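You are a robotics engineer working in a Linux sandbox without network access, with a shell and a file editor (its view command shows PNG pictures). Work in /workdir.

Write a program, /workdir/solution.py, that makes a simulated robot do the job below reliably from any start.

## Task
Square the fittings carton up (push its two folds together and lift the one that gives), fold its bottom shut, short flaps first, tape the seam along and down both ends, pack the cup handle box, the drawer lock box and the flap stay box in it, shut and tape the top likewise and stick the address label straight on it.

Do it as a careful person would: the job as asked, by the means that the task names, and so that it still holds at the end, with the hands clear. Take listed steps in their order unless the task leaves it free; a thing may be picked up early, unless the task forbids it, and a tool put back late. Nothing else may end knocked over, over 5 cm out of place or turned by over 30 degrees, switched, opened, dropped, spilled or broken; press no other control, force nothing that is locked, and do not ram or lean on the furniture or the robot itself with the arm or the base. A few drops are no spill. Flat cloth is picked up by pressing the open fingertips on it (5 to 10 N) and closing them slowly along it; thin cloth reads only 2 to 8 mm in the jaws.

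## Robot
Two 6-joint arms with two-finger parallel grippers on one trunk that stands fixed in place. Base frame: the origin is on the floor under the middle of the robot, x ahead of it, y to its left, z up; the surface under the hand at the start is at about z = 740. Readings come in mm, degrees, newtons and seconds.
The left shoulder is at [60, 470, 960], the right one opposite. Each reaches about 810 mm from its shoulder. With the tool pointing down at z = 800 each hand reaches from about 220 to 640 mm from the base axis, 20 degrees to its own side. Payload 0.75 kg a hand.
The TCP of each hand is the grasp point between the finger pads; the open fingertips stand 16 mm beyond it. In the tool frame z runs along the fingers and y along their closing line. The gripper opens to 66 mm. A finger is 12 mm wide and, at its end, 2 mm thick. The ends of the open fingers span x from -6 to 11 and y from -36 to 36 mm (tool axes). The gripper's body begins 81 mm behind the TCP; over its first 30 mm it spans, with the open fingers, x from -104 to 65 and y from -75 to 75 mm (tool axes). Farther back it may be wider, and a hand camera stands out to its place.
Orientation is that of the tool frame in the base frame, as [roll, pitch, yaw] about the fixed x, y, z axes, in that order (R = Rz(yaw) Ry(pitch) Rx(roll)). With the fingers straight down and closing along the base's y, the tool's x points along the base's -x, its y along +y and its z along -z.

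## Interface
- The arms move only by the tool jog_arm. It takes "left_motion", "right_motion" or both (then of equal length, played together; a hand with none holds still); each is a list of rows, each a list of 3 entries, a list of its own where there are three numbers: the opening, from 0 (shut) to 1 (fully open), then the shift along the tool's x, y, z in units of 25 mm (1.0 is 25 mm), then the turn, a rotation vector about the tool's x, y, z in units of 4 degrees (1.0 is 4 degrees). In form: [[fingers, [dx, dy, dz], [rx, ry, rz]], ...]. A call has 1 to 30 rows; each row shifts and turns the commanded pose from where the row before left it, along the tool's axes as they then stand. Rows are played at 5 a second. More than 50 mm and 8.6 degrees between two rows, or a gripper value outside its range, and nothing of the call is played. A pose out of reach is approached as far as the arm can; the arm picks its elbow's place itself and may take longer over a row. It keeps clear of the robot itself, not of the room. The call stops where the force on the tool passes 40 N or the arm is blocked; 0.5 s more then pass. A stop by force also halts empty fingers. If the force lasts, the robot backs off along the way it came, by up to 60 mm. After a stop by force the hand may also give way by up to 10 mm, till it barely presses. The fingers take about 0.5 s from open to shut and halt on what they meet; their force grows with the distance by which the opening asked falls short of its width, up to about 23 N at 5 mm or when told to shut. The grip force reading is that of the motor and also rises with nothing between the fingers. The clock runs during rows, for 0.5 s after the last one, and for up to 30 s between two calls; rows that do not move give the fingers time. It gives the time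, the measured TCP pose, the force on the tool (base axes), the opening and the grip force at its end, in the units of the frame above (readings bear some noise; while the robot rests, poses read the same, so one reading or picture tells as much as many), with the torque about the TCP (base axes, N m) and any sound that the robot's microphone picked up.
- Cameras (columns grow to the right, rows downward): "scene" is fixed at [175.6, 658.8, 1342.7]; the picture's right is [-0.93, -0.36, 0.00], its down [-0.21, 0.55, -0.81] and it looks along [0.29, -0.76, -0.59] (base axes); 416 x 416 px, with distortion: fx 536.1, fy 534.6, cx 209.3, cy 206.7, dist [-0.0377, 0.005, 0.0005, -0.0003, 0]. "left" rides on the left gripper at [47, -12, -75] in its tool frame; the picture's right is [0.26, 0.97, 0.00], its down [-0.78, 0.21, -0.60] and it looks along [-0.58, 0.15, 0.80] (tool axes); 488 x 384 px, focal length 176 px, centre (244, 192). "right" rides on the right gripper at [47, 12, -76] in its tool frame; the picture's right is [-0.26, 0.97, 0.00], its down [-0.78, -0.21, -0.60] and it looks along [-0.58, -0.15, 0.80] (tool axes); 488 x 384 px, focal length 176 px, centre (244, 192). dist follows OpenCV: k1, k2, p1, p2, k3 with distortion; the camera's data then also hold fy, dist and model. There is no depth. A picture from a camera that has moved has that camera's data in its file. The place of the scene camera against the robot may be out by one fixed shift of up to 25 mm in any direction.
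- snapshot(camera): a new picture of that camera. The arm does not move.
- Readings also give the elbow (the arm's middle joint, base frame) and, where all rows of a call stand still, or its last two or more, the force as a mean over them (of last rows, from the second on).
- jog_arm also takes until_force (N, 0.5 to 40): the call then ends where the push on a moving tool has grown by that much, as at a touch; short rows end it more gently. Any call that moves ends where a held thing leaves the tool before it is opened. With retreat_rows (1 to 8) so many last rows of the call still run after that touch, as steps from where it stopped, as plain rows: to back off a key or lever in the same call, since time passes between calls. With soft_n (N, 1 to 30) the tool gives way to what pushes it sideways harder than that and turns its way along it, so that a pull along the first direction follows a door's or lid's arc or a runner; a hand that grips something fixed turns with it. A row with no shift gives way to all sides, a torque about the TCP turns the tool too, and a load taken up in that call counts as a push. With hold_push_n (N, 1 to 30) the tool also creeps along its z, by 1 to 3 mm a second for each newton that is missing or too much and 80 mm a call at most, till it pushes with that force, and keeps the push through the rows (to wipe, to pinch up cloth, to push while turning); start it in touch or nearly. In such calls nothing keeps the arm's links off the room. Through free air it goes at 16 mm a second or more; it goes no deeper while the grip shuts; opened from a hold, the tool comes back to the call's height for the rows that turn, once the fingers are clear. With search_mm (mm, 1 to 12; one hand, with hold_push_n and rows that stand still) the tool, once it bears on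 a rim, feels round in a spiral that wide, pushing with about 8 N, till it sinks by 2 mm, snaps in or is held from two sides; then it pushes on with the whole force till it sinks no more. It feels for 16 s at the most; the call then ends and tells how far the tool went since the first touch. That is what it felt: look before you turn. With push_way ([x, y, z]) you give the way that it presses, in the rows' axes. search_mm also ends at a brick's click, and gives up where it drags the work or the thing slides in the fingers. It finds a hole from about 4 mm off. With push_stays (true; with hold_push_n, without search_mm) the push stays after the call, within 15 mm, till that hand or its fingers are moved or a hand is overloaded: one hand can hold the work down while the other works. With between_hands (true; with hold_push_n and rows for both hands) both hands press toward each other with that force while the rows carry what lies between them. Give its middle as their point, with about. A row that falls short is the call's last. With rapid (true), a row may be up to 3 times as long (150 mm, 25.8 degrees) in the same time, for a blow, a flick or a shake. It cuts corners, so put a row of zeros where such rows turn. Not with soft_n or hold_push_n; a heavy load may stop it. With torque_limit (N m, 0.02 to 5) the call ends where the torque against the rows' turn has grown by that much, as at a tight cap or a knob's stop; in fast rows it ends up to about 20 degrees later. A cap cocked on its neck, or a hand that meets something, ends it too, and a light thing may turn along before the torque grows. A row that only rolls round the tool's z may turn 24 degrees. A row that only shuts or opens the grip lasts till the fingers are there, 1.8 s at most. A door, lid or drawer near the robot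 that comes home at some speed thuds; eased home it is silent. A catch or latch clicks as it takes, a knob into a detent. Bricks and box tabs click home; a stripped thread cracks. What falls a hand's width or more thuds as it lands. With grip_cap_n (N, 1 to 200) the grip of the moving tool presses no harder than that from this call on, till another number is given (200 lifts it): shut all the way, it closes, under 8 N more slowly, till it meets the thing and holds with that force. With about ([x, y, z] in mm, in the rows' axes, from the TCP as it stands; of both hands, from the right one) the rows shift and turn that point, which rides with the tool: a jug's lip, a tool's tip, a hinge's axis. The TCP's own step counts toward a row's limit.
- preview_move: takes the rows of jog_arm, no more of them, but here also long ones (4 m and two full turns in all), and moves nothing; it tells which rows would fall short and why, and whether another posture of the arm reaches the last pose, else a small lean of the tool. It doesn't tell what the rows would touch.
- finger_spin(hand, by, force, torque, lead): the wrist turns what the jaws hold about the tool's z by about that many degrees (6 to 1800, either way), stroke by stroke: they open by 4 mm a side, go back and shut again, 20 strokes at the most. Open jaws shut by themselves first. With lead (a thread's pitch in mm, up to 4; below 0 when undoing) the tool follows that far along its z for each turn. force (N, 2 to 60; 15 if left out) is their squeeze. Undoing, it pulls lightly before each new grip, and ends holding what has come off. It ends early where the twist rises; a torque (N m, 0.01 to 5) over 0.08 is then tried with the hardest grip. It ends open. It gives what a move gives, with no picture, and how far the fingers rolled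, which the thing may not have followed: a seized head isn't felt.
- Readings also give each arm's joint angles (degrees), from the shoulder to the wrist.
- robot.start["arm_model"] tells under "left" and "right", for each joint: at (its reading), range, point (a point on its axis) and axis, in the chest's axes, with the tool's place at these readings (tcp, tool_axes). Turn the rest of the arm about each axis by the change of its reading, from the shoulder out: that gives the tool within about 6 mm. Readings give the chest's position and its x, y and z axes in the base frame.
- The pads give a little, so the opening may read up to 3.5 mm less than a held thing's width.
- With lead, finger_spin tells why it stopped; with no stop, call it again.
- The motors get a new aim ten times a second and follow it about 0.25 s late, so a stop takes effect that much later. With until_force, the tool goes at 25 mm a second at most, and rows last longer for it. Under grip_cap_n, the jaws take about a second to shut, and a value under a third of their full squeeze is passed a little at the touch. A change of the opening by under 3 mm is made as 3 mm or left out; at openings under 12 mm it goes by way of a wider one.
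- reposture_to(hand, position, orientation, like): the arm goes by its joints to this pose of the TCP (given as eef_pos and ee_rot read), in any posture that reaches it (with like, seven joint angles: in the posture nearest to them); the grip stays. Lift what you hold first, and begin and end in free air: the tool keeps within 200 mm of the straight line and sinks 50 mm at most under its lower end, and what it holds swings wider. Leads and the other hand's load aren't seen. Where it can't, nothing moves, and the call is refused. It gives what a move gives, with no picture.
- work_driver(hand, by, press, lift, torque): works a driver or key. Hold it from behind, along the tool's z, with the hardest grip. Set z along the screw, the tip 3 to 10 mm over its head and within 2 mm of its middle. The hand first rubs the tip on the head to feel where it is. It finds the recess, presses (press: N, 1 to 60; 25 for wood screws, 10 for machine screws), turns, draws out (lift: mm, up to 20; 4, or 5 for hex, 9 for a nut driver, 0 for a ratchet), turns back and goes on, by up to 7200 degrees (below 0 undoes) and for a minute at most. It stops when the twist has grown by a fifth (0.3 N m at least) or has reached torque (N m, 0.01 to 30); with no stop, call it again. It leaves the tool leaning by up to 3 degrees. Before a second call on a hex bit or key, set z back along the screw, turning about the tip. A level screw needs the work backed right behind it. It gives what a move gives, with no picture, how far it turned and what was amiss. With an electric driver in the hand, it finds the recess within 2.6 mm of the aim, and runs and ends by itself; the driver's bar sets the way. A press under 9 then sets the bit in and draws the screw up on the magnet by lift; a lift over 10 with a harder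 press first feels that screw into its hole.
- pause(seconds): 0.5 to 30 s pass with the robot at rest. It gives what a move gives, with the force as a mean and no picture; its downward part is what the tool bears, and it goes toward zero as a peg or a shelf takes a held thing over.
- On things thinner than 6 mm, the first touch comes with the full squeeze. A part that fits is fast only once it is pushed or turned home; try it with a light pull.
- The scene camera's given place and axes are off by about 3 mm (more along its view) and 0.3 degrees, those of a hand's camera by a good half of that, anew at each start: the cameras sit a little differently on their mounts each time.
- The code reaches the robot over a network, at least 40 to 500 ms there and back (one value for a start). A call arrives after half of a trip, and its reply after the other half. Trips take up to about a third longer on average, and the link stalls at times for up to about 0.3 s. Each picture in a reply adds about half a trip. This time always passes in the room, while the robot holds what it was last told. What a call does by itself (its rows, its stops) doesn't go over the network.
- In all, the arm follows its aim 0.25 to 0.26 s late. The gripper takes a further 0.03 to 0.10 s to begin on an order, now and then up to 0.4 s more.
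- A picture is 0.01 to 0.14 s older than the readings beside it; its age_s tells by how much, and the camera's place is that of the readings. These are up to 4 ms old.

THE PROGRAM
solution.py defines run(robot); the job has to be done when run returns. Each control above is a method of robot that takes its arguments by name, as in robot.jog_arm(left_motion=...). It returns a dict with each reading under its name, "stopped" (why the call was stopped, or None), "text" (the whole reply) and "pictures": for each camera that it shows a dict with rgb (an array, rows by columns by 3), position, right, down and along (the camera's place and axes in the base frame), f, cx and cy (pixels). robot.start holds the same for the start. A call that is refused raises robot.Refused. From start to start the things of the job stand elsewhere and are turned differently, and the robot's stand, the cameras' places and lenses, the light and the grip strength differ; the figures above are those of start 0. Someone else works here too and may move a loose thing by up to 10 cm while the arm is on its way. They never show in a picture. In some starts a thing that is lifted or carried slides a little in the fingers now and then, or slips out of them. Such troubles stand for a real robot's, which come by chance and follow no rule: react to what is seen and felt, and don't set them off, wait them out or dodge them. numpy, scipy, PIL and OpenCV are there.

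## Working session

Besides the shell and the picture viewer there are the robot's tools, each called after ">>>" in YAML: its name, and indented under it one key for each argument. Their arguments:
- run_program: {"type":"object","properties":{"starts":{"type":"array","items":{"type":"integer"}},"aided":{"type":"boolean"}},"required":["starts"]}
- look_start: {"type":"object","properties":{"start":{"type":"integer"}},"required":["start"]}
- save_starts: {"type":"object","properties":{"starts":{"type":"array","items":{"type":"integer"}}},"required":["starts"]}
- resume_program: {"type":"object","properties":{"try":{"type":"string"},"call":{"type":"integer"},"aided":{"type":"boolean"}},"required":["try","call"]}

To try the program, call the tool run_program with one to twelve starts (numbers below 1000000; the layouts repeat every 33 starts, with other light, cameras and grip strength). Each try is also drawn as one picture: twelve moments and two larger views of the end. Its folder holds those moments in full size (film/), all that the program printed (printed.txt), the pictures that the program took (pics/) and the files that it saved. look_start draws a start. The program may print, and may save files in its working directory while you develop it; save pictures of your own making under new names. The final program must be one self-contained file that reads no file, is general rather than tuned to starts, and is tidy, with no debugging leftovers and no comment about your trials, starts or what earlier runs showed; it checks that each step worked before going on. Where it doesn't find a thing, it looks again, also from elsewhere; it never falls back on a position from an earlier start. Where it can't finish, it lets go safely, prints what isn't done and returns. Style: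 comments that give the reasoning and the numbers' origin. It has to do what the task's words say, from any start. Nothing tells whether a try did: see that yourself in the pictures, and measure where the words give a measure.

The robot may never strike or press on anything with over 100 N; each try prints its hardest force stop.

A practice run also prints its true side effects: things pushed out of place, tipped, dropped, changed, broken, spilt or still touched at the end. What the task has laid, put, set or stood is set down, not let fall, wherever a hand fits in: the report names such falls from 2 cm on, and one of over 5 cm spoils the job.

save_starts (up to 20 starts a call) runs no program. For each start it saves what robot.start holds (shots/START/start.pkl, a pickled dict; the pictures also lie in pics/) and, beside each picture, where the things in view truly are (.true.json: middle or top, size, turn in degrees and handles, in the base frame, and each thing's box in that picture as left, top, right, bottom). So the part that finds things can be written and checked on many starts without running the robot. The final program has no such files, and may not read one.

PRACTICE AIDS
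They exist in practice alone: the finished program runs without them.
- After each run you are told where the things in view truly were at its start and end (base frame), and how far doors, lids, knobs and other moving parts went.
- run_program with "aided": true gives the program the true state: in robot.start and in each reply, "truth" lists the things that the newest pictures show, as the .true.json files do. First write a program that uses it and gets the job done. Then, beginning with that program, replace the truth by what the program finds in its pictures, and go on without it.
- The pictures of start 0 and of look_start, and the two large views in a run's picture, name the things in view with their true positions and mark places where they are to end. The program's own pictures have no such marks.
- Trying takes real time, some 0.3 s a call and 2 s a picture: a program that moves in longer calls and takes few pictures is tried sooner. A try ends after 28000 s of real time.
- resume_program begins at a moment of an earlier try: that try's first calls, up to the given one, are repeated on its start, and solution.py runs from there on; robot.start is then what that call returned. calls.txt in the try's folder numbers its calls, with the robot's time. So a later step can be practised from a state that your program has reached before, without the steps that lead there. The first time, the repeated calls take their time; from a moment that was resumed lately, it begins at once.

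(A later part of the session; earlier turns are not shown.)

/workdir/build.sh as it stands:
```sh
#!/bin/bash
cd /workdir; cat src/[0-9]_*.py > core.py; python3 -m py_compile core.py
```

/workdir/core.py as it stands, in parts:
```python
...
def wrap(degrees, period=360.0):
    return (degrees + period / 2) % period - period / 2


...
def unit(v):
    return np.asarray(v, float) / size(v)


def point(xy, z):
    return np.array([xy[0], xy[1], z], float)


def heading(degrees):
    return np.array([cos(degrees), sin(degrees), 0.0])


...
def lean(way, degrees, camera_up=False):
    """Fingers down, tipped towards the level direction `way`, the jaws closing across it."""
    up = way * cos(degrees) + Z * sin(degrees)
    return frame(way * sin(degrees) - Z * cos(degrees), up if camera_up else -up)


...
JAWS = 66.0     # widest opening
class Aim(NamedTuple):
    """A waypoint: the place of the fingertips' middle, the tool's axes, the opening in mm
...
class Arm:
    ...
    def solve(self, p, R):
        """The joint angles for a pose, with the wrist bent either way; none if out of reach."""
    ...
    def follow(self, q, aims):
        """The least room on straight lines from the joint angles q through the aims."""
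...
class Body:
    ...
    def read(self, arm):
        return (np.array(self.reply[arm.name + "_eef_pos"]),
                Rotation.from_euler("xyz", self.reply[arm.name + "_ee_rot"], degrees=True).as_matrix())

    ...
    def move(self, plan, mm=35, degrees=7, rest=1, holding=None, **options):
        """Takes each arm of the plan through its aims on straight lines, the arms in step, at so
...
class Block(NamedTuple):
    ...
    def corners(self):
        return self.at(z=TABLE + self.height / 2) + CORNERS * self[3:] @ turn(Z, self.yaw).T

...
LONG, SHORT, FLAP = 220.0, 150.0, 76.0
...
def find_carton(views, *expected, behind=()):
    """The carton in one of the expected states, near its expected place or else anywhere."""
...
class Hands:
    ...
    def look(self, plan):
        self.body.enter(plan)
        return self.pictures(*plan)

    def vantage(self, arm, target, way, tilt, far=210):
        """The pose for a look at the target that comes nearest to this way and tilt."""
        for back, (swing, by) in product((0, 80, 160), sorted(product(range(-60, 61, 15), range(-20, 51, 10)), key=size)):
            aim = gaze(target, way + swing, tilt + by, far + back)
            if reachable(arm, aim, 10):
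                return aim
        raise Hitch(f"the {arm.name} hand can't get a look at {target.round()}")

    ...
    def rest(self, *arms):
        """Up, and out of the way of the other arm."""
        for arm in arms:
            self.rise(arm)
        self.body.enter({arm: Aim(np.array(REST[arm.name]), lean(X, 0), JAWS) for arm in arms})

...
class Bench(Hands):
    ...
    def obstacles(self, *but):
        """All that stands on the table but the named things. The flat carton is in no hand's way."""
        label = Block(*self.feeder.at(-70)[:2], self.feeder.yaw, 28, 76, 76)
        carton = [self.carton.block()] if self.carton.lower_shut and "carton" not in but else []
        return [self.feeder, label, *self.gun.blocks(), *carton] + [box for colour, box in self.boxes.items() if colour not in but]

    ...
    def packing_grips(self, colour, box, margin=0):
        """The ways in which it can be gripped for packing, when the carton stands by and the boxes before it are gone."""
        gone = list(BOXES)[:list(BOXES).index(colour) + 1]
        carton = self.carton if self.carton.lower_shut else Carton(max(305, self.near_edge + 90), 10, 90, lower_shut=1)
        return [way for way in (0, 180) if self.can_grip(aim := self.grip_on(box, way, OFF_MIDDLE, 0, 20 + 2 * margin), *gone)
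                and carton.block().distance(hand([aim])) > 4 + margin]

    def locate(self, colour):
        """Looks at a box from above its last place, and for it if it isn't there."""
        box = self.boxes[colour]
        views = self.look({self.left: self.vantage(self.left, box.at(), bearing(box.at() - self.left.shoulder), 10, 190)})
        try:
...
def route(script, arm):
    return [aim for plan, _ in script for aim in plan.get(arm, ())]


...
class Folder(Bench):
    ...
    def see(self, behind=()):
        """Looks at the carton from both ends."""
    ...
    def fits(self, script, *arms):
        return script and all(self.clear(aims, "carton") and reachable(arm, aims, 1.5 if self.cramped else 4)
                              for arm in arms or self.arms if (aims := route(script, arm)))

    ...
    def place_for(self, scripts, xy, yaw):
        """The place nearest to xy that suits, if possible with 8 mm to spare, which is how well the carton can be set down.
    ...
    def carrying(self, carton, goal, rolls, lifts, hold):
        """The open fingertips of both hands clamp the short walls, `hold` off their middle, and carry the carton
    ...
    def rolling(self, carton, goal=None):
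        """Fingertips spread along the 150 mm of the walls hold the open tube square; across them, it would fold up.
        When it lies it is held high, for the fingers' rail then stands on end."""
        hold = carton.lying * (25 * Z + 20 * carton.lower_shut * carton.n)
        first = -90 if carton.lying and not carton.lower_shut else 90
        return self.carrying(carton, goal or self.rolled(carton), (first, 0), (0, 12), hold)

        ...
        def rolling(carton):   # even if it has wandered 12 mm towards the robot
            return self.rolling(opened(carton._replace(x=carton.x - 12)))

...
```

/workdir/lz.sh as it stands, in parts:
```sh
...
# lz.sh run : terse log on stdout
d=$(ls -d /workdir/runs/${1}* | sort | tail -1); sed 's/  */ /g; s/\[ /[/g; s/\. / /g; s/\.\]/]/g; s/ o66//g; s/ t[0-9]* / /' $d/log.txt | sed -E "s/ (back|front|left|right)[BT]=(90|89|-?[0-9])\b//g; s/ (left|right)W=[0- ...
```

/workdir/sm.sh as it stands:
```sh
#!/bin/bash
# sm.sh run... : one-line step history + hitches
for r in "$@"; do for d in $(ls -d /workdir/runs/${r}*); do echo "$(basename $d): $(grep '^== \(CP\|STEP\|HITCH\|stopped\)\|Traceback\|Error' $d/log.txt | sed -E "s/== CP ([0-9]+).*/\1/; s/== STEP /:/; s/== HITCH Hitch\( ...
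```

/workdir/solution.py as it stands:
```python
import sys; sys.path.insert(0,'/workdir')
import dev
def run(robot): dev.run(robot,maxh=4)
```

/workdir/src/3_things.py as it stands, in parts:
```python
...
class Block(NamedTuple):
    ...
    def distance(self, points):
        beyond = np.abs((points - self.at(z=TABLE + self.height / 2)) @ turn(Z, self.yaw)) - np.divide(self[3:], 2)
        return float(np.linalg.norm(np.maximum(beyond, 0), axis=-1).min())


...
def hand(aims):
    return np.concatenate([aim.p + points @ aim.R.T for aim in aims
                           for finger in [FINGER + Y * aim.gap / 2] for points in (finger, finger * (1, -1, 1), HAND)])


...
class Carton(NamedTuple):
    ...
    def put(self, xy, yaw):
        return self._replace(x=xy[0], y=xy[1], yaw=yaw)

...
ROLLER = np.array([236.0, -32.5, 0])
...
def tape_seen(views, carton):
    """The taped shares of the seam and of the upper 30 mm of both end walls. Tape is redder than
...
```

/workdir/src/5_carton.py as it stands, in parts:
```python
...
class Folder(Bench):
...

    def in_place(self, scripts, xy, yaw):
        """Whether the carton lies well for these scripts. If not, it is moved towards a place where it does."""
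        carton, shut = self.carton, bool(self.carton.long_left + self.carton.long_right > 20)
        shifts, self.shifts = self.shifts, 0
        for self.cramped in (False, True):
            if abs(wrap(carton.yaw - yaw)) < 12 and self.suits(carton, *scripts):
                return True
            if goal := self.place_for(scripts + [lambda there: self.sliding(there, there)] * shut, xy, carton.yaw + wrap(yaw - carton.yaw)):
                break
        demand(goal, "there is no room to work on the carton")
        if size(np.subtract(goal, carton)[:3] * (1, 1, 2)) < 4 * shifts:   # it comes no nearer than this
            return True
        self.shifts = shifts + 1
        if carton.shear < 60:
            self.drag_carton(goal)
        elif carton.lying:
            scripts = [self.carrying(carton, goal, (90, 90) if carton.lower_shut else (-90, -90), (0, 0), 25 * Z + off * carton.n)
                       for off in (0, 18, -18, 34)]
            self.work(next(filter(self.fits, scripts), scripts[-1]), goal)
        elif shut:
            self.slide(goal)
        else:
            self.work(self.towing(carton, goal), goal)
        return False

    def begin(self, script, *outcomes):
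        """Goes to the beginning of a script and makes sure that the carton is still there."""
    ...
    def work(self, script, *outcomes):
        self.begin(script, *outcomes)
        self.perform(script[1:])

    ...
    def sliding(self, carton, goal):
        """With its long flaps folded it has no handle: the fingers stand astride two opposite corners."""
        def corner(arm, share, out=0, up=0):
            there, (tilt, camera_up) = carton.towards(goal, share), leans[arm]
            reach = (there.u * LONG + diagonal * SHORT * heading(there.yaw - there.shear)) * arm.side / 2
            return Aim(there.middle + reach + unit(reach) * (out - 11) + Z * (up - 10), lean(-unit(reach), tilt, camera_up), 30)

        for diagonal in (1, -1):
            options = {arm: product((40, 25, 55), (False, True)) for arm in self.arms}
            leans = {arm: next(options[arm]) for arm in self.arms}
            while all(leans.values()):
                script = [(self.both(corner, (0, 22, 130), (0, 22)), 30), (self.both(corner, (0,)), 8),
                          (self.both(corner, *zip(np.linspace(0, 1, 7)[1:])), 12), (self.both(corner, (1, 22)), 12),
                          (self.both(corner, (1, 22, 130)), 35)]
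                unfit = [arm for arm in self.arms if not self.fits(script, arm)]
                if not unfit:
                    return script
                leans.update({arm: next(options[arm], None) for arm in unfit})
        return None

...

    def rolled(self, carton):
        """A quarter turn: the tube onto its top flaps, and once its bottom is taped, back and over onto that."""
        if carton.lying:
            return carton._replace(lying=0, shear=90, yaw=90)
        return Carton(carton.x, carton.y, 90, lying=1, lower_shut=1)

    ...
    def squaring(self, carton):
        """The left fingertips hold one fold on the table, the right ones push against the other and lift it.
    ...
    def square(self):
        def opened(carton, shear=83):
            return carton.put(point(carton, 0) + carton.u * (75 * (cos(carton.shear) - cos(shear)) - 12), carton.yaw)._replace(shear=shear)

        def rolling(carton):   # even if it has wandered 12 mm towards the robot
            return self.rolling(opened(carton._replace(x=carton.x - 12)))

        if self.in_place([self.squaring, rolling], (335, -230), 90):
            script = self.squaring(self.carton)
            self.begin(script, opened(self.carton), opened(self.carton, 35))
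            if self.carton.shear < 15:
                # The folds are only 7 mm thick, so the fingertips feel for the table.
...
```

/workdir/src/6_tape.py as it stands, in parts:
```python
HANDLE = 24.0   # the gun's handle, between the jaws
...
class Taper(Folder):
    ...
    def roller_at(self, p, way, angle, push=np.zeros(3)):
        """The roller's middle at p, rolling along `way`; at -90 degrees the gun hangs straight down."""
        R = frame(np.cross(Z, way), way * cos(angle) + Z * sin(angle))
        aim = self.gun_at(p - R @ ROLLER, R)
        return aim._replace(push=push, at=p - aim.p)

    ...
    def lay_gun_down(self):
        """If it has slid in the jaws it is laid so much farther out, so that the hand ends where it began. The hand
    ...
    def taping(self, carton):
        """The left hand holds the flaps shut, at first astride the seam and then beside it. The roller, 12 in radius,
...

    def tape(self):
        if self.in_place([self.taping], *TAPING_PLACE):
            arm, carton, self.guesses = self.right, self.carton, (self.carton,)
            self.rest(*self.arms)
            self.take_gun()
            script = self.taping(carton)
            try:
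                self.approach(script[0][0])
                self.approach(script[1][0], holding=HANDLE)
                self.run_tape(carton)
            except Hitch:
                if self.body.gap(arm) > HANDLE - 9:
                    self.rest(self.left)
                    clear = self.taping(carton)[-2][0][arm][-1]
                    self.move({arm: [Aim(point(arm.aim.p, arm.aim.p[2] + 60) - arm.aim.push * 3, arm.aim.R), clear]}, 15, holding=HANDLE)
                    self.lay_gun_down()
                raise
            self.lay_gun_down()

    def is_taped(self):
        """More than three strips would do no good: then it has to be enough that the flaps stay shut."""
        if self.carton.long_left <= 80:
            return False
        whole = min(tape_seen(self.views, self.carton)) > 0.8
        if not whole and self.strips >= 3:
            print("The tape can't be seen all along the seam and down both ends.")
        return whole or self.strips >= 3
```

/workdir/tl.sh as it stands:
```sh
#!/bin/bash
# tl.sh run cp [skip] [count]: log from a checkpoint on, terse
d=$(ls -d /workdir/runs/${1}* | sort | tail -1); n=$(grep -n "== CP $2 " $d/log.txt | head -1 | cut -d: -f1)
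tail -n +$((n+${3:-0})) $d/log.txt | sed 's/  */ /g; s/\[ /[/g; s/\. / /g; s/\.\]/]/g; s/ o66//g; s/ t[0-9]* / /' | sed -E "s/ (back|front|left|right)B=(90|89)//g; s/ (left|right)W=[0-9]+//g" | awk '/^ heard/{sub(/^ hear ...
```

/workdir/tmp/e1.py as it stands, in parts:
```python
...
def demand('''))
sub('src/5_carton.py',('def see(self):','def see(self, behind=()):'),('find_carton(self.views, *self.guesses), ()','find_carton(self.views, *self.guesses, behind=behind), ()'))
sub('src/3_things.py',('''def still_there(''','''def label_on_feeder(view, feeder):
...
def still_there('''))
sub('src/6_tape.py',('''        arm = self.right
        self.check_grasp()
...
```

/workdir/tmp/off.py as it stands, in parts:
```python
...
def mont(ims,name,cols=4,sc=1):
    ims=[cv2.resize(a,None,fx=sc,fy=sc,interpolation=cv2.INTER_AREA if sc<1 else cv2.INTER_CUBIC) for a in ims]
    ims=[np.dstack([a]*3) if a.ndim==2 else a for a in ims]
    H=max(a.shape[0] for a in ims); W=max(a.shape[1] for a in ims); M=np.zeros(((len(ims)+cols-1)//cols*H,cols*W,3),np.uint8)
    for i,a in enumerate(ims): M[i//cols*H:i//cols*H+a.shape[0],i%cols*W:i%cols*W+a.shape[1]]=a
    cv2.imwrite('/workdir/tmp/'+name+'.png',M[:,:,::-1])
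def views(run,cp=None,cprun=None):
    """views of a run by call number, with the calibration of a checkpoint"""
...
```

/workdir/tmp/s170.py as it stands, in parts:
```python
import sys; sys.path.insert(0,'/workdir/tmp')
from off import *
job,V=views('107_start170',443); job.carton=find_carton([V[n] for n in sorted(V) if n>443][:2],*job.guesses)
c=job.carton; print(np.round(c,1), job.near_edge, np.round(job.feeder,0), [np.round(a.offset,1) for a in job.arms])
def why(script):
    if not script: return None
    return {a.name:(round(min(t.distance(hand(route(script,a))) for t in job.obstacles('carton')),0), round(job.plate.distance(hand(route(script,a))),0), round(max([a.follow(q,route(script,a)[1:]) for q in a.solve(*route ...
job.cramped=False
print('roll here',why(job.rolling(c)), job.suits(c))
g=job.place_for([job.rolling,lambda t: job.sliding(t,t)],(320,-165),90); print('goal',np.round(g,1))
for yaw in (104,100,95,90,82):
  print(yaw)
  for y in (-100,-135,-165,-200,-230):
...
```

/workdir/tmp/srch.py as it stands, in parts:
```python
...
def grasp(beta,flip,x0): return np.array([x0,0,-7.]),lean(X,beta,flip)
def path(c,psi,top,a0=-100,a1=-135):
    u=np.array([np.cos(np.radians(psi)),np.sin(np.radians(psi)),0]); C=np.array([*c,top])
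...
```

```bash
cd /workdir && cat >> tmp/s170.py <<'E'
print()
for yaw in (100,90):
  for x,y in ((302,-100),(314,-100),(314,-135),(326,-135),(326,-165),(340,-165),(326,-200),(350,-200)):
    k=c.put((x,y),yaw); s=job.rolling(k); P=hand(route(s,job.left))
    ds=[round(t.distance(P)) for t in job.obstacles('carton')[:2]]
    print(yaw,x,y,ds,why(s))
E
sed -i 's/^for yaw in (104,100,95,90,82):/for yaw in ():/' tmp/s170.py; python3 tmp/s170.py | sed 's/np.float64//g'; sed -n 1,38p src/3_things.py
```

```text
[ 326.6 -134.9  100.5   91.    88.    90.    90.     0.     0. ] 200.0 [471.  13.  -6. 118. 120.  75.] [array([ 0.9,  0.1,  0.1, -0.1, -1. , -5.3]), array([-1.7,  0. , -0.2,  1.9,  4.1, -2.6])]
roll here {'left': (0.0, 41.0, (25.4)), 'right': (68.0, 72.0, (4.6))} False
goal [ 320. -149.   90.   91.   88.   90.   90.    0.    0.]

100 302 -100 [53, 34] {'left': (24.0, 18.0, (25.7)), 'right': (107.0, 47.0, (7.2))}
100 314 -100 [41, 23] {'left': (23.0, 30.0, (26.6)), 'right': (100.0, 59.0, (7.0))}
100 314 -135 [30, 12] {'left': (12.0, 30.0, (26.1)), 'right': (78.0, 59.0, (4.1))}
100 326 -135 [18, 0] {'left': (0.0, 42.0, (25.4)), 'right': (70.0, 71.0, (4.5))}
100 326 -165 [15, 0] {'left': (0.0, 42.0, (23.4)), 'right': (58.0, 71.0, (4.6))}
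100 340 -165 [1, 0] {'left': (0.0, 56.0, (22.5)), 'right': (49.0, 85.0, (7.0))}
100 326 -200 [11, 0] {'left': (0.0, 42.0, (20.7)), 'right': (61.0, 71.0, (5.2))}
100 350 -200 [0, 0] {'left': (0.0, 66.0, (19.0)), 'right': (45.0, 95.0, (9.2))}
90 302 -100 [53, 34] {'left': (24.0, 43.0, (27.5)), 'right': (150.0, 43.0, (11.2))}
90 314 -100 [41, 23] {'left': (23.0, 55.0, (28.0)), 'right': (140.0, 55.0, (11.3))}
90 314 -135 [30, 12] {'left': (12.0, 55.0, (26.1)), 'right': (129.0, 55.0, (8.5))}
90 326 -135 [18, 0] {'left': (0.0, 67.0, (25.4)), 'right': (118.0, 67.0, (8.4))}
90 326 -165 [15, 0] {'left': (0.0, 67.0, (23.4)), 'right': (104.0, 67.0, (6.0))}
90 340 -165 [1, 0] {'left': (0.0, 81.0, (22.5)), 'right': (101.0, 81.0, (7.0))}
90 326 -200 [11, 0] {'left': (0.0, 67.0, (20.7)), 'right': (78.0, 67.0, (5.2))}
90 350 -200 [0, 0] {'left': (0.0, 91.0, (19.0)), 'right': (70.0, 91.0, (9.2))}


# ---------------------------------------------------------------- the things and their shapes

CORNERS = np.array(list(product((-0.5, 0.5), repeat=3)))
RING = np.array([(cos(a), sin(a), z) for a in range(0, 360, 15) for z in (-0.5, 0.5)])
BOXES = {"red": (90, 45, 35), "blue": (85, 52, 40), "green": (100, 55, 42)}   # in the order of packing
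BOX_NAMES = {"blue": "drawer lock box", "red": "flap stay box", "green": "cup handle box"}


def placed(parts, p, R):
    return [p + corners @ R.T for corners in parts]


class Block(NamedTuple):
    """A cuboid that stands on the table, its length along the yaw."""
    x: float
    y: float
    yaw: float
    length: float
    width: float
    height: float

    def at(self, along=0.0, across=0.0, z=TABLE):
        return point(self, z) + heading(self.yaw) * along + heading(self.yaw + 90) * across

    def corners(self):
        return self.at(z=TABLE + self.height / 2) + CORNERS * self[3:] @ turn(Z, self.yaw).T

    def rim(self):
        """Points round its foot."""
        return np.array([self.at(a * self.length, b * self.width) for side in (-0.5, 0.5)
                         for share in np.linspace(-0.5, 0.5, 9) for a, b in ((side, share), (share, side))])

    def distance(self, points):
        beyond = np.abs((points - self.at(z=TABLE + self.height / 2)) @ turn(Z, self.yaw)) - np.divide(self[3:], 2)
        return float(np.linalg.norm(np.maximum(beyond, 0), axis=-1).min())
```

```bash
cd /workdir && cat > tmp/s170b.py <<'E'
import sys; sys.path.insert(0,'/workdir/tmp')
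from off import *
job,V=views('107_start170',443); job.carton=find_carton([V[n] for n in sorted(V) if n>443][:2],*job.guesses)
c=job.carton; job.cramped=False
def corner(carton,diagonal,arm,tilt,camera_up,out=0,up=0,swing=0):
    there=carton
    reach = (there.u * LONG + diagonal * SHORT * heading(there.yaw - there.shear)) * arm.side / 2
    return Aim(there.middle + reach + unit(reach) * (out - 11) + Z * (up - 10), lean(-unit(reach), tilt, camera_up), 30)
for x,y,yaw in ((300,-165,90),(314,-135,90),(300,-200,90),(300,-100,90)):
  k=c.put((x,y),yaw); print(x,y,yaw)
  for d in (1,-1):
    for arm in job.arms:
      out=[]
      for tilt,cu in product((10,25,40,55,70),(0,1)):
        aims=[corner(k,d,arm,tilt,cu,*s) for s in ((22,130),(22,),(0,))]
        out.append(f"{tilt}{'du'[cu]}:{job.plate.distance(hand(aims)):.0f}/{min(t.distance(hand(aims)) for t in job.obstacles('carton')):.0f}/{max([arm.follow(q,aims[1:]) for q in arm.solve(*aims[0][:2])],default=-99):.0f}")
      print('  ',d,arm.name[0],' '.join(out))
E
python3 tmp/s170b.py
```

```text
300 -165 90
   1 l 10d:143/41/-99 10u:132/41/-99 25d:155/40/-99 25u:147/40/-99 40d:164/38/2 40u:159/38/2 55d:171/37/14 55u:168/22/14 70d:172/12/10 70u:172/0/10
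   1 r 10d:0/266/27 10u:0/279/-1 25d:0/280/8 25u:0/280/3 40d:0/281/4 40u:0/281/4 55d:0/283/1 55u:0/283/1 70d:0/273/-4 70u:0/284/-4
   -1 l 10d:0/145/31 10u:0/145/19 25d:0/147/31 25u:0/147/24 40d:0/147/12 40u:0/147/12 55d:0/136/13 55u:0/131/13 70d:0/111/20 70u:0/119/22
   -1 r 10d:143/213/45 10u:132/213/45 25d:154/205/45 25u:147/175/45 40d:163/181/39 40u:158/142/39 55d:170/163/32 55u:167/106/32 70d:172/118/25 70u:172/92/25
314 -135 90
   1 l 10d:156/39/-99 10u:144/39/-99 25d:168/37/-99 25u:159/37/-99 40d:177/35/12 40u:172/35/12 55d:184/34/17 55u:181/24/17 70d:186/13/12 70u:186/0/12
   1 r 10d:9/242/27 10u:9/247/-3 25d:0/248/7 25u:0/248/-0 40d:0/249/-inf 40u:0/249/-inf 55d:0/251/6 55u:0/251/2 70d:0/253/1 70u:0/253/1
   -1 l 10d:9/127/36 10u:9/127/16 25d:0/128/27 25u:0/128/21 40d:0/129/9 40u:0/129/9 55d:0/116/11 55u:0/104/11 70d:0/90/19 70u:0/91/21
   -1 r 10d:156/184/47 10u:144/184/47 25d:167/186/45 25u:159/186/45 40d:176/187/40 40u:171/162/40 55d:183/182/34 55u:180/127/34 70d:186/128/27 70u:186/117/27
300 -200 90
   1 l 10d:143/59/-99 10u:132/59/-99 25d:155/58/-99 25u:147/58/-99 40d:164/56/-99 40u:159/56/-99 55d:171/42/-99 55u:168/22/-99 70d:172/12/3 70u:172/0/3
   1 r 10d:0/289/27 10u:0/297/7 25d:0/286/11 25u:0/291/11 40d:0/273/7 40u:0/283/7 55d:0/259/-2 55u:0/274/-2 70d:0/246/-5 70u:0/258/-5
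   -1 l 10d:0/159/14 10u:0/159/14 25d:0/159/33 25u:0/159/24 40d:0/159/16 40u:0/159/16 55d:0/157/13 55u:0/156/13 70d:0/138/19 70u:0/141/21
   -1 r 10d:143/209/45 10u:132/192/45 25d:154/179/43 25u:147/152/43 40d:163/153/37 40u:158/116/37 55d:170/133/29 55u:167/81/29 70d:172/107/22 70u:172/59/22
300 -100 90
   1 l 10d:143/39/9 10u:132/39/9 25d:155/37/22 25u:147/37/22 40d:164/35/27 40u:159/35/27 55d:171/33/24 55u:168/33/24 70d:172/14/18 70u:172/26/18
   1 r 10d:0/229/27 10u:0/229/1 25d:0/230/7 25u:0/230/2 40d:0/231/-inf 40u:0/231/-inf 55d:0/233/-inf 55u:0/233/-inf 70d:0/235/5 70u:0/235/-1
   -1 l 10d:0/141/43 10u:0/141/17 25d:0/142/24 25u:0/142/22 40d:0/127/7 40u:0/125/7 55d:0/100/11 55u:0/97/11 70d:0/75/21 70u:0/81/23
   -1 r 10d:143/153/46 10u:132/153/46 25d:154/154/47 25u:147/154/47 40d:163/155/43 40u:158/155/43 55d:170/157/38 55u:167/157/38 70d:172/149/30 70u:172/149/30
```

```bash
cd /workdir && python3 - <<'E'
from tmp.sub import sub
sub('src/5_carton.py',
('''        """With its long flaps folded it has no handle: the fingers stand astride two opposite corners."""''',
'''        """With its long flaps folded it has no handle: the fingers stand astride two opposite corners,
        half way up the walls, or near their top where the arms' plate is in the way."""'''),
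("+ Z * (up - 10), lean(-unit(reach), tilt, camera_up), 30)","+ Z * (up + height), lean(-unit(reach), tilt, camera_up), 30)"),
("        for diagonal in (1, -1):\n","        for height, diagonal in product((-10, 35), (1, -1)):\n"))
E
./build.sh; sed -i 's/^for yaw in ():/for yaw in (104,97,90,82):/; /^print()/,$d' tmp/s170.py; python3 tmp/s170.py
```

```text
[ 326.6 -134.9  100.5   91.    88.    90.    90.     0.     0. ] 200.0 [471.  13.  -6. 118. 120.  75.] [array([ 0.9,  0.1,  0.1, -0.1, -1. , -5.3]), array([-1.7,  0. , -0.2,  1.9,  4.1, -2.6])]
roll here {'left': (0.0, 41.0, np.float64(25.4)), 'right': (68.0, 72.0, np.float64(4.6))} False
goal [ 304. -157.   90.   91.   88.   90.   90.    0.    0.]
104
-100 .s .s Rs .s .s .s .s .s .s .s
-135 .s .s .s .s .s .s .s .s .s .s
-165 .s .s .s .s .s .s .s .s .s .s
-200 .s .s .s .s .s .s .s .s .s .s
-230 .s .s .s .s .s .s .s .s .s .s
97
-100 Rs Rs .s .s .s .s .s .s .s .s
-135 Rs Rs .s .s .s .s .s .s .s .s
-165 .s .s .s .s .s .s .s .s .s .s
-200 .s .s .s .s .s .s .s .s .s .s
-230 .s .s .s .s .s .s .s .s .s .s
90
-100 Rs .s .s .s .s .s .s .s .s .s
-135 Rs .s .s .s .s .s .s .s .s .s
-165 Rs Rs .s .s .s .s .s .s .s .s
-200 .s .s .s .s .s .s .s .s .s .s
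-230 .s .s .s .s .s .s .s .s .s .s
82
-100 .s .s .s .s .s .s .s .s .s .s
-135 Rs Rs .s .s .s .s .s .s .s .s
-165 Rs Rs .s .s .s .s .s .s .s .s
-200 Rs Rs .s .s .s .s .s .s .s .s
-230 .s .s .s .s .s .s .s .s .s .s
```

```bash
cd /workdir && cat > tmp/s174.py <<'E'
import sys; sys.path.insert(0,'/workdir/tmp')
from off import *
job,V=views('107_start174',152); job.carton=find_carton([V[n] for n in sorted(V) if n>152][:2],*job.guesses)
c=job.carton; job.cramped=False; print(np.round(c,1), job.near_edge, np.round(job.feeder,0), [np.round(a.offset,1) for a in job.arms])
g=job.place_for([job.rolling],(320,-165),90); print('goal',np.round(g,1))
def opt(k,offs,lifts):
    for lift,off in product(lifts,offs):
        if job.fits(job.carrying(k,g,(-90,-90),(lift,lift),25*Z+off*k.n)): return f'{lift:3d}/{off:3d}'
    return '   .   '
for yaw in (70,78,90,102,110):
  print(yaw)
  for y in (-200,-240,-280):
    print(y,' '.join(opt(c.put((x,y),yaw),(0,18,-18,34,-34),(0,12,-12)) for x in range(290,420,20)))
E
python3 tmp/s174.py
```

```text
[ 367.2 -234.2   75.5   82.     0.     0.     0.     1.     0. ] 220.0 [599. 130.  15. 118. 120.  75.] [array([ 0.2,  0. , -0.1, -0.9, -0.4,  1.3]), array([-0.2, -0.1,  0.1,  0.9, -1.2,  3.7])]
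goal [ 320. -165.   90.   82.    0.    0.    0.    1.    0.]
70
-200    .       .       .       .       .       .       .   
-240    .       .       .       .       .       .       .   
-280    .       .       .       .       .       .       .   
78
-200 -12/ 34 -12/ 18   0/ 18   0/  0   0/  0   0/  0   0/-18
-240    .       .      0/ 18   0/  0   0/-18  12/  0    .   
-280    .       .       .       .       .       .       .   
90
-200   0/  0   0/  0   0/  0   0/  0   0/  0   0/  0   0/  0
-240   0/  0   0/  0   0/  0   0/  0   0/  0   0/  0   0/  0
-280   0/  0   0/  0   0/  0   0/  0   0/  0   0/-18    .   
102
-200 -12/ 34 -12/ 18   0/ 18   0/  0   0/  0   0/  0   0/  0
-240 -12/ 34 -12/ 18   0/ 18   0/  0   0/  0   0/  0   0/  0
-280 -12/ 34 -12/ 18   0/ 18   0/  0   0/  0    .       .   
110
-200    .       .    -12/ 34   0/ 34   0/ 18   0/  0   0/  0
-240    .       .    -12/ 34   0/ 34   0/ 18   0/  0   0/  0
-280    .       .       .      0/ 34   0/ 18   0/  0   0/ 34
```

```bash
cd /workdir && python3 - <<'E'
import re,glob,numpy as np
for d in sorted(glob.glob('runs/0[89]*')+glob.glob('runs/1*')):
    try: t=open(d+'/log.txt').read()
    except: continue
    st=re.findall(r'== CP (\d+) .*\n((?:(?!==).*\n)*)(?:== STEP (\w+))?',t); last=None
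    for cp,txt,step in st:
        m=re.search(r'find_carton \[([^\]]*)\]',txt)
        if not m: continue
        v=np.array(m.group(1).split(),float)
        if last is not None and last[7] and last[3]<70 and v[7] and v[3]>60:
            u=np.array([np.cos(np.radians(last[2])),np.sin(np.radians(last[2]))]); pred=last[:2]+u*(75*(np.cos(np.radians(last[3]))-np.cos(np.radians(83)))-12)
            print(d[5:],last[:4].round(0),'->',v[:4].round(0),'off',(v[:2]-pred).round(0),round(v[2]-last[2]))
        last=v
E
```

```text
081_start133 [ 339. -223.   90.    4.] -> [ 348. -212.   89.   83.] off [  8. -42.] 0
081_start134 [ 323. -232.   93.    2.] -> [ 325. -224.   90.   82.] off [  4. -46.] -3
081_start135 [ 329. -231.   92.    2.] -> [ 331. -219.   88.   82.] off [  3. -42.] -3
081_start136 [ 338. -234.   91.    2.] -> [ 342. -222.   90.   82.] off [  5. -42.] -1
082_start137 [ 304. -236.   90.    2.] -> [ 305. -224.   86.   83.] off [  0. -42.] -3
082_start138 [ 335. -231.   91.    1.] -> [ 334. -222.   89.   82.] off [  0. -44.] -1
082_start139 [ 329. -231.   92.    3.] -> [ 331. -224.   90.   82.] off [  4. -46.] -2
082_start140 [ 331. -228.   89.    1.] -> [ 335. -216.   87.   82.] off [  3. -42.] -3
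083_start143 [ 338. -222.   91.    3.] -> [ 346. -209.   89.   82.] off [  8. -41.] -2
083_start144 [ 336. -227.   89.    3.] -> [ 341. -217.   89.   82.] off [  4. -44.] 0
084_start141 [ 341. -233.   82.    2.] -> [ 356. -222.   81.   82.] off [  7. -42.] -1
084_start142 [ 418. -218.   91.    3.] -> [ 425. -212.   89.   82.] off [  8. -48.] -2
085_start145 [ 369. -228.   91.    3.] -> [ 379. -213.   91.   82.] off [ 10. -39.] 0
085_start146 [ 337. -230.   92.    2.] -> [ 344. -216.   92.   81.] off [  9. -40.] 0
085_start147 [ 320. -256.   93.    2.] -> [ 319. -245.   89.   84.] off [  2. -43.] -4
085_start148 [ 337. -231.   93.    2.] -> [ 338. -216.   91.   83.] off [  4. -39.] -2
085_start149 [ 320. -234.   92.    3.] -> [ 323. -221.   92.   84.] off [  5. -41.] 0
085_start150 [ 338. -232.   91.    3.] -> [ 344. -224.   87.   83.] off [  6. -46.] -4
088_start151 [ 334. -226.   88.    3.] -> [ 335. -217.   86.   82.] off [ -0. -45.] -2
088_start152 [ 354. -229.   90.    2.] -> [ 358. -220.   86.   82.] off [  4. -45.] -3
088_start153 [ 340. -230.   90.    2.] -> [ 345. -217.   90.   81.] off [  5. -41.] 0
088_start154 [ 322. -233.   91.    0.] -> [ 326. -220.   90.   82.] off [  4. -41.] -1
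088_start156 [ 329. -230.   93.    3.] -> [ 336. -221.   94.   84.] off [ 10. -44.] 1
096_start155 [ 319. -232.   94.    2.] -> [ 319. -220.   94.   82.] off [  3. -42.] 0
096_start157 [ 354. -222.   87.    3.] -> [ 359. -213.   86.   82.] off [  2. -44.] -1
096_start158 [ 337. -227.   89.    4.] -> [ 341. -215.   87.   84.] off [  3. -42.] -2
096_start159 [ 380. -229.   90.    3.] -> [ 385. -219.   91.   84.] off [  5. -44.] 1
096_start160 [ 343. -231.   96.    2.] -> [ 345. -223.   92.   83.] off [  8. -45.] -4
096_start161 [ 347. -227.   87.    2.] -> [ 356. -241.   86.   78.] off [  6. -68.] -1
099_start163 [ 330. -229.   88.    2.] -> [ 334. -215.   85.   82.] off [  2. -40.] -3
099_start164 [ 353. -228.   93.    2.] -> [ 354. -218.   90.   84.] off [  3. -44.] -3
099_start165 [ 337. -232.   94.    3.] -> [ 341. -222.   91.   83.] off [  7. -44.] -2
099_start167 [ 333. -231.   92.    3.] -> [ 337. -216.   90.   82.] off [  6. -39.] -2
099_start168 [ 340. -233.   94.    2.] -> [ 341. -224.   91.   82.] off [  5. -45.] -4
099_start169 [ 347. -238.   87.    2.] -> [ 355. -228.   84.   81.] off [  6. -43.] -3
101_start163 [ 330. -224.   89.    2.] -> [ 338. -208.   87.   82.] off [  6. -38.] -2
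101_start166 [ 354. -225.   88.    3.] -> [ 357. -217.   86.   83.] off [  1. -46.] -2
101_start167 [ 333. -232.   91.    2.] -> [ 341. -220.   86.   83.] off [  9. -42.] -5
101_start170 [ 301. -243.   90.    2.] -> [ 304. -237.   88.   82.] off [  3. -48.] -2
101_start171 [ 344. -224.   91.    2.] -> [ 344. -220.   91.   82.] off [  0. -50.] 0
101_start172 [ 338. -234.   91.    3.] -> [ 337. -223.   89.   82.] off [  1. -43.] -2
107_start147 [ 316. -233.   92.    2.] -> [ 316. -222.   90.   83.] off [  1. -42.] -1
107_start163 [ 332. -232.   90.    2.] -> [ 337. -217.   88.   83.] off [  4. -38.] -1
107_start170 [ 298. -245.   89.    2.] -> [ 296. -241.   87.   82.] off [ -3. -49.] -2
107_start173 [ 352. -229.   93.    1.] -> [ 353. -216.   90.   82.] off [  4. -40.] -3
107_start174 [ 349. -240.   80.    2.] -> [ 368. -234.   76.   82.] off [  9. -47.] -4
107_start175 [ 419. -218.   92.    3.] -> [ 432. -209.   92.   83.] off [ 14. -45.] 0
```

```bash
cd /workdir && W=150 ./tl.sh 107_start170 274 0 22; W=150 ./tl.sh 107_start175 543 0 24 | grep -v "^#"; W=170 ./tl.sh 107_start163 $(grep -o "== CP [0-9]*" runs/107_start163/log.txt | sed -n 2p | cut -d' ' -f3) 0 3; ./sm.sh 107_start163 | cut -c1-500; grep -n -B8 -A3 "STOP" runs/107_start163/log.txt | cut -c1-150
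```

```text
== CP 274 t506
#275 l [315 -20 1096] e[0 3 -4] F[-2 4 -2] | r [315 -260 1096] e[-3 -1 1] F[-1 -1 -1]
 find_carton [317.1 -140.9 92.1 91.1 0 0 0 0 0 ] agree 0.97 in[327 -134 911] -87 backW=93 frontB=-1 leftT=1
== STEP fold_short_flaps
#280 l [310 330 1000] e[-2 2 -4] F[1 0 1]
#283 r [240 -144 1037] e[0 -1 -8] F[2 4 0] o40
#284 r [240 -144 1007] e[-1 -2 -6] F[0 0 1] o40
 still_there 0.0 agree 0.95 [2.4 19.1 -1.4]
== HITCH Hitch('the carton has been moved')
#286 l [308 332 994] e[-2 2 -5] F[0 0 1]
#287 r [239 -146 1001] e[-1 -1 -3] F[0 0 1] o65
#288 l [308 332 1059] e[-3 2 -6] F[0 0 -2]
#289 r [240 -145 1066] e[-2 -2 -4] F[-1 -2 -2] o65
#290 l [310 330 1000] e[-1 2 -4] F[0 0 1]
#291 r [310 -450 1000] e[-2 -1 -4] F[-2 0 2] o65
== CP 291 t535
#292 l [313 -21 1096] e[1 0 -10] F[-2 3 -1] | r [322 -260 1096] e[0 -1 -8] F[-2 0 -2] o65
 find_carton [317.4 -140.6 92.4 91.8 0 0 0 0 0 ] agree 0.97 in[327 -134 911] -87 backW=93 frontB=-1 leftT=1
== STEP fold_short_flaps
#295 l [310 330 1000] e[0 1 -6] F[4 0 0]
#296 r [241 -144 1037] e[-2 -2 -7] F[-2 -3 -2] o40
#297 r [241 -144 1007] e[-2 -1 -5] F[0 0 1] o40
== CP 543 t1026
 find_carton [407.8 27.6 89.4 90 0 0 0 0 1 ] agree 0.99 in[406 29 748] -90 backW=92 rightT=1
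== STEP pack
 find_carton [409.3 25.3 90.7 90 0 0 0 0 1 ] agree 0.98 in[406 29 748] -90 backW=92 rightT=1
 find_box FAILED the flap stay box isn't to be seen [np.float64(0.0)]
 find_box [530.7 198.5 0.3 90 45 35 ] agree 0.95 red true [526.0, 199.0, 757.0] 0.0 0
 find_box [477.9 195.5 -0.1 90 45 35 ] agree 0.98 red true [468.0, 196.0, 757.0] 0.0 0
== HITCH Hitch('the flap stay box has been moved')
== CP 82 t174
#83 l [368 -118 914] e[0 1 -14] F[0 -1 2] | r [286 -342 914] e[2 2 0] F[3 0 -1]
 find_carton [334.7 -236.5 84.5 2.3 0 0 0 1 0 ] agree 0.99 in[297 -158 818] -95 backW=178
107_start163: 65:square 82:square 99:square  !!'stopped in row 12 (right hand): the force on the tool passed its limit at 40 N (the readings are from after the stop 131:square 156:roll 174:short 191:long 203:long 220:tape 288:roll 301:roll 312:roll 324:roll 339:pack 354:pack 384:pack 390:pack 419:pack 425:pack 456:pack 462:short 472:long 484:long 501:tape 559:label 577:label 614:None 
109-#115 t224 l [329 -26 744] e[ 2 -2  6] F[-2  2  2] o66 | r [ 332 -427  744] e[2 1 3] F[-1  0  2] o66
110-#116 t225 l [329 -26 743] e[ 2 -2  6] F[-2  2  2] o66 | r [ 332 -427  743] e[2 0 3] F[-2  0  1] o66
111-#117 t227 l [329 -26 742] e[ 2 -2  6] F[-1  2  3] o66 | r [ 332 -427  742] e[2 0 4] F[-3 -1 10] o66
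112-#118 t228 l [329 -26 740] e[ 3 -2  7] F[-2  4  4] o66 | r [ 332 -427  742] e[2 0 4] F[-5  0  9] o66
113-#119 t230 l [329 -26 738] e[ 3 -3  9] F[-2  6  6] o66 | r [ 332 -427  742] e[2 0 4] F[-5 -1  9] o66
114-#120 t231 l [329 -26 757] e[1 0 4] F[ 2 -2 -2] o66 | r [ 332 -427  755] e[5 0 3] F[ 2  0 -2] o66
115-#121 t233 l [329 -26 750] e[0 1 2] F[-2  1  2] o66 | r [ 332 -427  748] e[2 1 3] F[-1  0  1] o66
116-#122 t235 l [329 -50 749] e[8 4 3] F[-4 16 10] o66 | r [ 332 -403  747] e[  2 -11  -1] F[  1 -11   5] o66
117:   STOP stopped in row 12 (right hand): the force on the tool passed its limit at 40 N (the readings are from after th
118-#123 t238 l [340 -45 751] e[0 0 0] F[-1  1  4] o66 | r [ 338 -403  805] e[0 0 0] F[-2 -4  1] o66
119-== HITCH Hitch('stopped in row 12 (right hand): the force on the tool passed its limit at 40 N (the readings are from after the stop); the command
120-#124 t240 l [340 -45 751] e[0 0 0] F[-1  4  3] o66
--
466-== CP 462  t962
467-== STEP fold_short_flaps
468-#463 t966 l [307 166 941] e[ 3 -4 10] F[ 3 -3  0] o55 | r [ 304 -207  941] e[ 0 -3 -1] F[-3 -2  0] o56
469-#464 t968 l [307 146 886] e[ 4 -5  9] F[1 0 1] o55 | r [ 305 -187  886] e[ 1 -4  0] F[1 0 1] o56
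470-   still_there 1.0 agree 0.90 [ 1.9 -0.7  0.4]
471-#467 t971 l [307 127 881] e[ 1 -1  1] F[-2  2  0] o55 | r [ 305 -168  881] e[0 2 0] F[-2 -2  1] o56
472-#468 t974 l [307  79 841] e[ 1 -3  2] F[-1  0  3] o56 | r [ 305 -121  841] e[0 6 0] F[-1 -1  4] o56
473-#469 t976 l [307  78 806] e[ 1 -2  3] F[ 1 -1  6] o55 | r [ 305 -120  806] e[0 2 2] F[1 1 5] o56
474:   STOP stopped in row 6 (left hand): the held thing left the tool; the commanded pose is now the measured one
475-#471 t980 l [307  85 806] e[3 1 1] F[ 2 -2 -4] o14 | r [ 305 -127  806] e[1 1 0] F[ 1  0 -4] o15
476-#472 t984 l [307 106 940] e[ 1 -2  7] F[ 3 -2  0] o56 | r [ 305 -147  940] e[1 3 6] F[2 3 0] o56
477-== CP 472  t984
```

```bash
cd /workdir && python3 - <<'E'
import re,glob,numpy as np
n=0
for d in sorted(glob.glob('runs/0[6-9]*')+glob.glob('runs/1*')):
    try: L=open(d+'/log.txt').read().split('\n')
    except: continue
    step='prep'
    for i,l in enumerate(L):
        if l.startswith('== STEP'): step=l.split()[2]
        if 'left the fingers' in l and 'HITCH' in l and step in('prep','pack'):
            rows=[x for x in L[max(0,i-14):i] if x.startswith('#')]; st=[x for x in L[max(0,i-4):i] if 'STOP' in x]
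            f=lambda x: re.sub(r' +',' ',re.sub(r'[eF]\[[^\]]*\]','',x))[:48]
            print(d[5:],step,'|',f(rows[-2]),'|',f(rows[-1]),'|',st and st[-1][18:26])
E
grep -l "STEP pack" runs/*/log.txt | wc -l
```

```text
082_start139 prep | #29 t49 l [385 200 755] o51 | #30 t52 l [331 208 784] o0 |  row 5 (
088_start151 pack | #414 t727 l [299 215 757] o54 | #415 t730 l [315 173 984] o0 |  row 12 
096_start159 prep | #29 t49 l [275 167 757] o55 | #30 t51 l [269 197 784] o0 |  row 5 (
096_start159 pack | #427 t743 l [398 213 755] o52 | #428 t745 l [385 205 870] o0 |  row 5 (
096_start160 prep | #77 t145 l [452 323 750] o44 | #78 t147 l [456 323 795] o0 |  row 5 (
099_start164 pack | #378 t782 l [457 321 757] o55 | #379 t784 l [438 306 867] o0 |  row 5 (
099_start165 pack | #371 t735 l [347 203 755] o52 | #372 t737 l [346 199 862] o0 |  row 5 (
099_start168 pack | #369 t624 l [317 334 750] o44 | #370 t626 l [330 295 895] o0 |  row 6 (
101_start172 pack | #403 t783 l [347 217 757] o55 | #404 t784 l [344 215 870] o0 |  row 5 (
101_start172 pack | #429 t836 l [347 217 757] o55 | #430 t838 l [342 213 871] o0 |  row 5 (
101_start172 pack | #455 t890 l [347 208 757] o55 | #456 t892 l [341 205 884] o0 |  row 6 (
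107_start175 prep | #29 t57 l [480 157 755] o52 | #30 t60 l [447 218 811] o0 |  row 6 (
107_start175 pack | #688 t1277 l [455 278 757] o54 | #689 t1279 l [440 260 918] o0 |  row 8 (
41
```

```bash
cd /workdir && python3 - <<'E'
from tmp.sub import sub
sub('src/5_carton.py',
('''    def in_place(self, scripts, xy, yaw):''','''    def in_place(self, scripts, xy, yaw, within=12):'''),
('''abs(wrap(carton.yaw - yaw)) < 12 and''','''abs(wrap(carton.yaw - yaw)) < within and'''),
('''            scripts = [self.carrying(carton, goal, (90, 90) if carton.lower_shut else (-90, -90), (0, 0), 25 * Z + off * carton.n)
                       for off in (0, 18, -18, 34)]
            self.work(next(filter(self.fits, scripts), scripts[-1]), goal)
''','''            self.carry(goal)
'''),
('''    def rolled(self, carton):''','''    def carry(self, goal):
        """The lying tube is clamped wherever on its walls the hands can get at it."""
        carton, roll = self.carton, 90 if self.carton.lower_shut else -90
        for self.cramped, lift, off in product((False, True), (0, 12, -12), (0, 18, -18, 34, -34)):
            if self.fits(script := self.carrying(carton, goal, (roll, roll), (lift, lift), 25 * Z + off * carton.n)):
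                return self.work(script, goal)
        self.work(self.nudging(carton, goal), goal)

    def rolled(self, carton):'''),
('''        def opened(carton, shear=83):
            return carton.put(point(carton, 0) + carton.u * (75 * (cos(carton.shear) - cos(shear)) - 12), carton.yaw)._replace(shear=shear)

        def rolling(carton):   # even if it has wandered 12 mm towards the robot
            return self.rolling(opened(carton._replace(x=carton.x - 12)))

        if self.in_place([self.squaring, rolling], (335, -230), 90):
            script = self.squaring(self.carton)
            self.begin(script, opened(self.carton), opened(self.carton, 35))
''','''        def opened(carton, shear=83, slid=55):   # it slides to the right as it is rocked
            return carton.put(point(carton, 0) + carton.u * (75 * (cos(carton.shear) - cos(shear)) - slid), carton.yaw)._replace(shear=shear)

        if self.in_place([self.squaring, lambda there: self.rolling(opened(there))], (335, -225), 90, within=6):
            script = self.squaring(self.carton)
            self.begin(script, opened(self.carton), opened(self.carton, 35, 12))
'''))
sub('src/6_tape.py',
('''                if self.body.gap(arm) > HANDLE - 9:
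                    self.rest(self.left)
                    clear = self.taping(carton)[-2][0][arm][-1]
                    self.move({arm: [Aim(point(arm.aim.p, arm.aim.p[2] + 60) - arm.aim.push * 3, arm.aim.R), clear]}, 15, holding=HANDLE)
                    self.lay_gun_down()
                raise
''','''                if self.body.gap(arm) > HANDLE - 9:
                    self.back_off(carton)
                    self.lay_gun_down()
                raise
'''),
('''    def tape(self):''','''    def back_off(self, carton):
        """After a hitch the gun goes back to where the strip begins: over the carton, if it has got that far."""
        arm = self.right
        self.rest(self.left)
        along = (arm.aim.p + arm.aim.R @ self.grasp[1].T @ (ROLLER - self.grasp[0]) - carton.middle) @ carton.u
        aims = [Aim(arm.aim.p - 25 * carton.u, arm.aim.R)]
        if along > -115:
            aims = [Aim(arm.aim.p + 60 * Z - 3 * arm.aim.push, arm.aim.R), self.roller_at(carton.top - 170 * carton.u + 40 * Z, carton.u, -90)]
        with suppress(Hitch):
            self.move({arm: aims}, 15)

    def tape(self):'''),
('''        if self.carton.long_left <= 80:
            return False
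        whole = min(tape_seen(self.views, self.carton)) > 0.8
''','''        carton = self.carton
        if carton.long_left <= 80:
            return False
        if min(tape_seen(self.views, carton)) <= 0.8:   # an end wall may have been seen too steeply
            self.views += self.look({arm: self.vantage(arm, carton.top + 113 * arm.side * carton.u, carton.yaw + 90 + 90 * arm.side, 55, 150)
                                     for arm in self.arms})
        whole = min(tape_seen(self.views, carton)) > 0.8
'''))
E
sed -n 64,135p src/3_things.py
```

```text
    parts = [folds]   # what is seen through the tube takes on its colour, so it counts as closed
    for k in range(4):
        a, b = folds[k], folds[(k + 1) % 4]
        along = unit(b - a)
        out, hinge = np.array([along[1], -along[0], 0]), HINGE_LONG if k % 2 else HINGE_SHORT
        middle, length = (a + b) / 2 + 1.5 * out, size(b - a)
        parts.append(middle + CORNERS @ [along * (length + 3), out * 3, Z * 2 * hinge])
        for up, angles in ((Z, upper), (-Z, lower)):
            angle = angles[(0, 1, 0, 2)[k]]
            way, face = up * cos(angle) - out * sin(angle), out * cos(angle) + up * sin(angle)
            parts.append(middle + up * hinge + way * FLAP / 2 + CORNERS @ [along * (length - 4), face * 3, way * FLAP])
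    return parts


class Carton(NamedTuple):
    """The carton, with its long walls along the yaw. It stands with one end up, or it lies on a long
    wall: then `upper` is the end that points away from the robot when the yaw is 90."""
    x: float
    y: float
    yaw: float
    shear: float = 90.0
    short: float = 0.0        # how far the upper flaps are folded
    long_left: float = 0.0
    long_right: float = 0.0
    lying: float = 0.0
    lower_shut: float = 0.0

    @property
    def u(self):
        return heading(self.yaw)

    @property
    def n(self):
        return heading(self.yaw - 90)

    @property
    def middle(self):
        """The middle of the walls."""
        if self.lying:
            return point(self, TABLE + 3.5 + SHORT / 2 * sin(self.shear))
        return point(self, TABLE + (52.5 if self.lower_shut else 126.0))

    @property
    def top(self):
        """The middle of the upper end, once that is shut."""
        return self.middle + Z * (HINGE_LONG + 3.5)

    def block(self):
        """What it takes up of the room, flaps and all."""
        corners = (np.concatenate(self.parts()) - point(self, TABLE)) @ turn(Z, self.yaw)
        return Block(*self[:3], *2 * np.abs(corners[:, :2]).max(0), corners[:, 2].max())

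    def parts(self):
        R = np.column_stack([self.u, Z, self.n]) if self.lying else turn(Z, self.yaw)
        return placed(carton_parts(self.shear, self[4:7], SHUT if self.lower_shut else STRAIGHT), self.middle, R)

    def put(self, xy, yaw):
        return self._replace(x=xy[0], y=xy[1], yaw=yaw)

    def towards(self, goal, share):
        x, y, yaw = np.add(self[:3], np.subtract(goal[:3], self[:3]) * share)
        return self.put((x, y), yaw)


# The tape gun in its own axes: from the handle's middle, x to the head, y to the side of the roll.
GUN = [CORNERS * (124, 20, 30) + (5, 0, 0), RING * (52, 52, 48) + (133, 26.5, 0)]
ROLLER = np.array([236.0, -32.5, 0])
LOOSE_END = np.array([(x, y, z) for x, y in ((170, 55), (244, -24), (236, -44)) for z in (-24, 24)])   # from the roll to the roller
SIDE_PLATE = np.array([(56, -17, -28), (56, 40, -28), (160, 42, -28), (240, -26, -28)])
# It lies flat with the roll on its left, but a fall may leave it on any other face of its hull. For each: the turn
# about the handle, the height of the handle's middle, its rise towards the head, and where the hand has room on it.
FLAT, ROLL_UP, FACE_DOWN, HEAD_UP, HANDLE_UP = range(5)
```

```bash
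cd /workdir && python3 - <<'E'
from tmp.sub import sub
sub('src/5_carton.py',
('''        """The lying tube is clamped wherever on its walls the hands can get at it."""''',
'''        """The lying tube is clamped wherever on its walls the hands can get at it. If they can't,
        the right one's open fingertips push it to the left, which also straightens it."""'''),
('''        self.work(self.nudging(carton, goal), goal)
''','''        pushing = [Aim(point(carton.middle - Y * out, z), lean(Y, 50), JAWS) for out, z in ((170, 920), (155, 790), (70, 790), (110, 790))]
        self.work([({self.right: pushing[:2]}, 35), ({self.right: pushing[2:]}, 10), ({self.right: pushing[:1]}, 35)],
                  carton._replace(y=carton.y + 45))
'''))
E
cat rs.sh; cat > tmp/x3.py <<'E'
from core import *
def go(job):
    job.see(); f=job.fits; job.fits=lambda *a:False
    job.carry(job.carton); job.fits=f
    print(np.round(job.see(),1))
E
cat dev.py | sed -n '/^def run/,$p' | head -50
```

```text
#!/bin/bash
# rs.sh run call [extra args] : make solution.py resume
cd /workdir; ./build.sh; cat > solution.py <<F
import sys; sys.path.insert(0,'/workdir')
import dev
def run(robot): dev.run(robot,resume=('$1',$2),${3:-maxh=0})
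F
def run(robot,resume=None,stop=(),maxh=3,limit=10**6,then=None):
    global STOP,MAXH,LIMIT; STOP,MAXH,LIMIT=stop,maxh,limit
    try:
        if resume:
            job=pickle.load(open(glob.glob(f'/workdir/runs/{resume[0]}*/cp/{resume[1]}.pkl')[0],'rb')); job.body.robot=Tap(robot,resume[1]); job.rise=job.body.rise
            job.gun,job.gun_home=(g._replace(lie=0) if g and g[3]==1 else g for g in (job.gun,job.gun_home))
            then(job) if then else job.finish()
        else: core.run(Tap(robot))
    except SystemExit: say('== stopped')
    except Exception: say(traceback.format_exc()[-600:])
```

```bash
cd /workdir && ./rs.sh 107_start174 124 "then=__import__('tmp.x3').x3.go"
```

```text
(no output)
```

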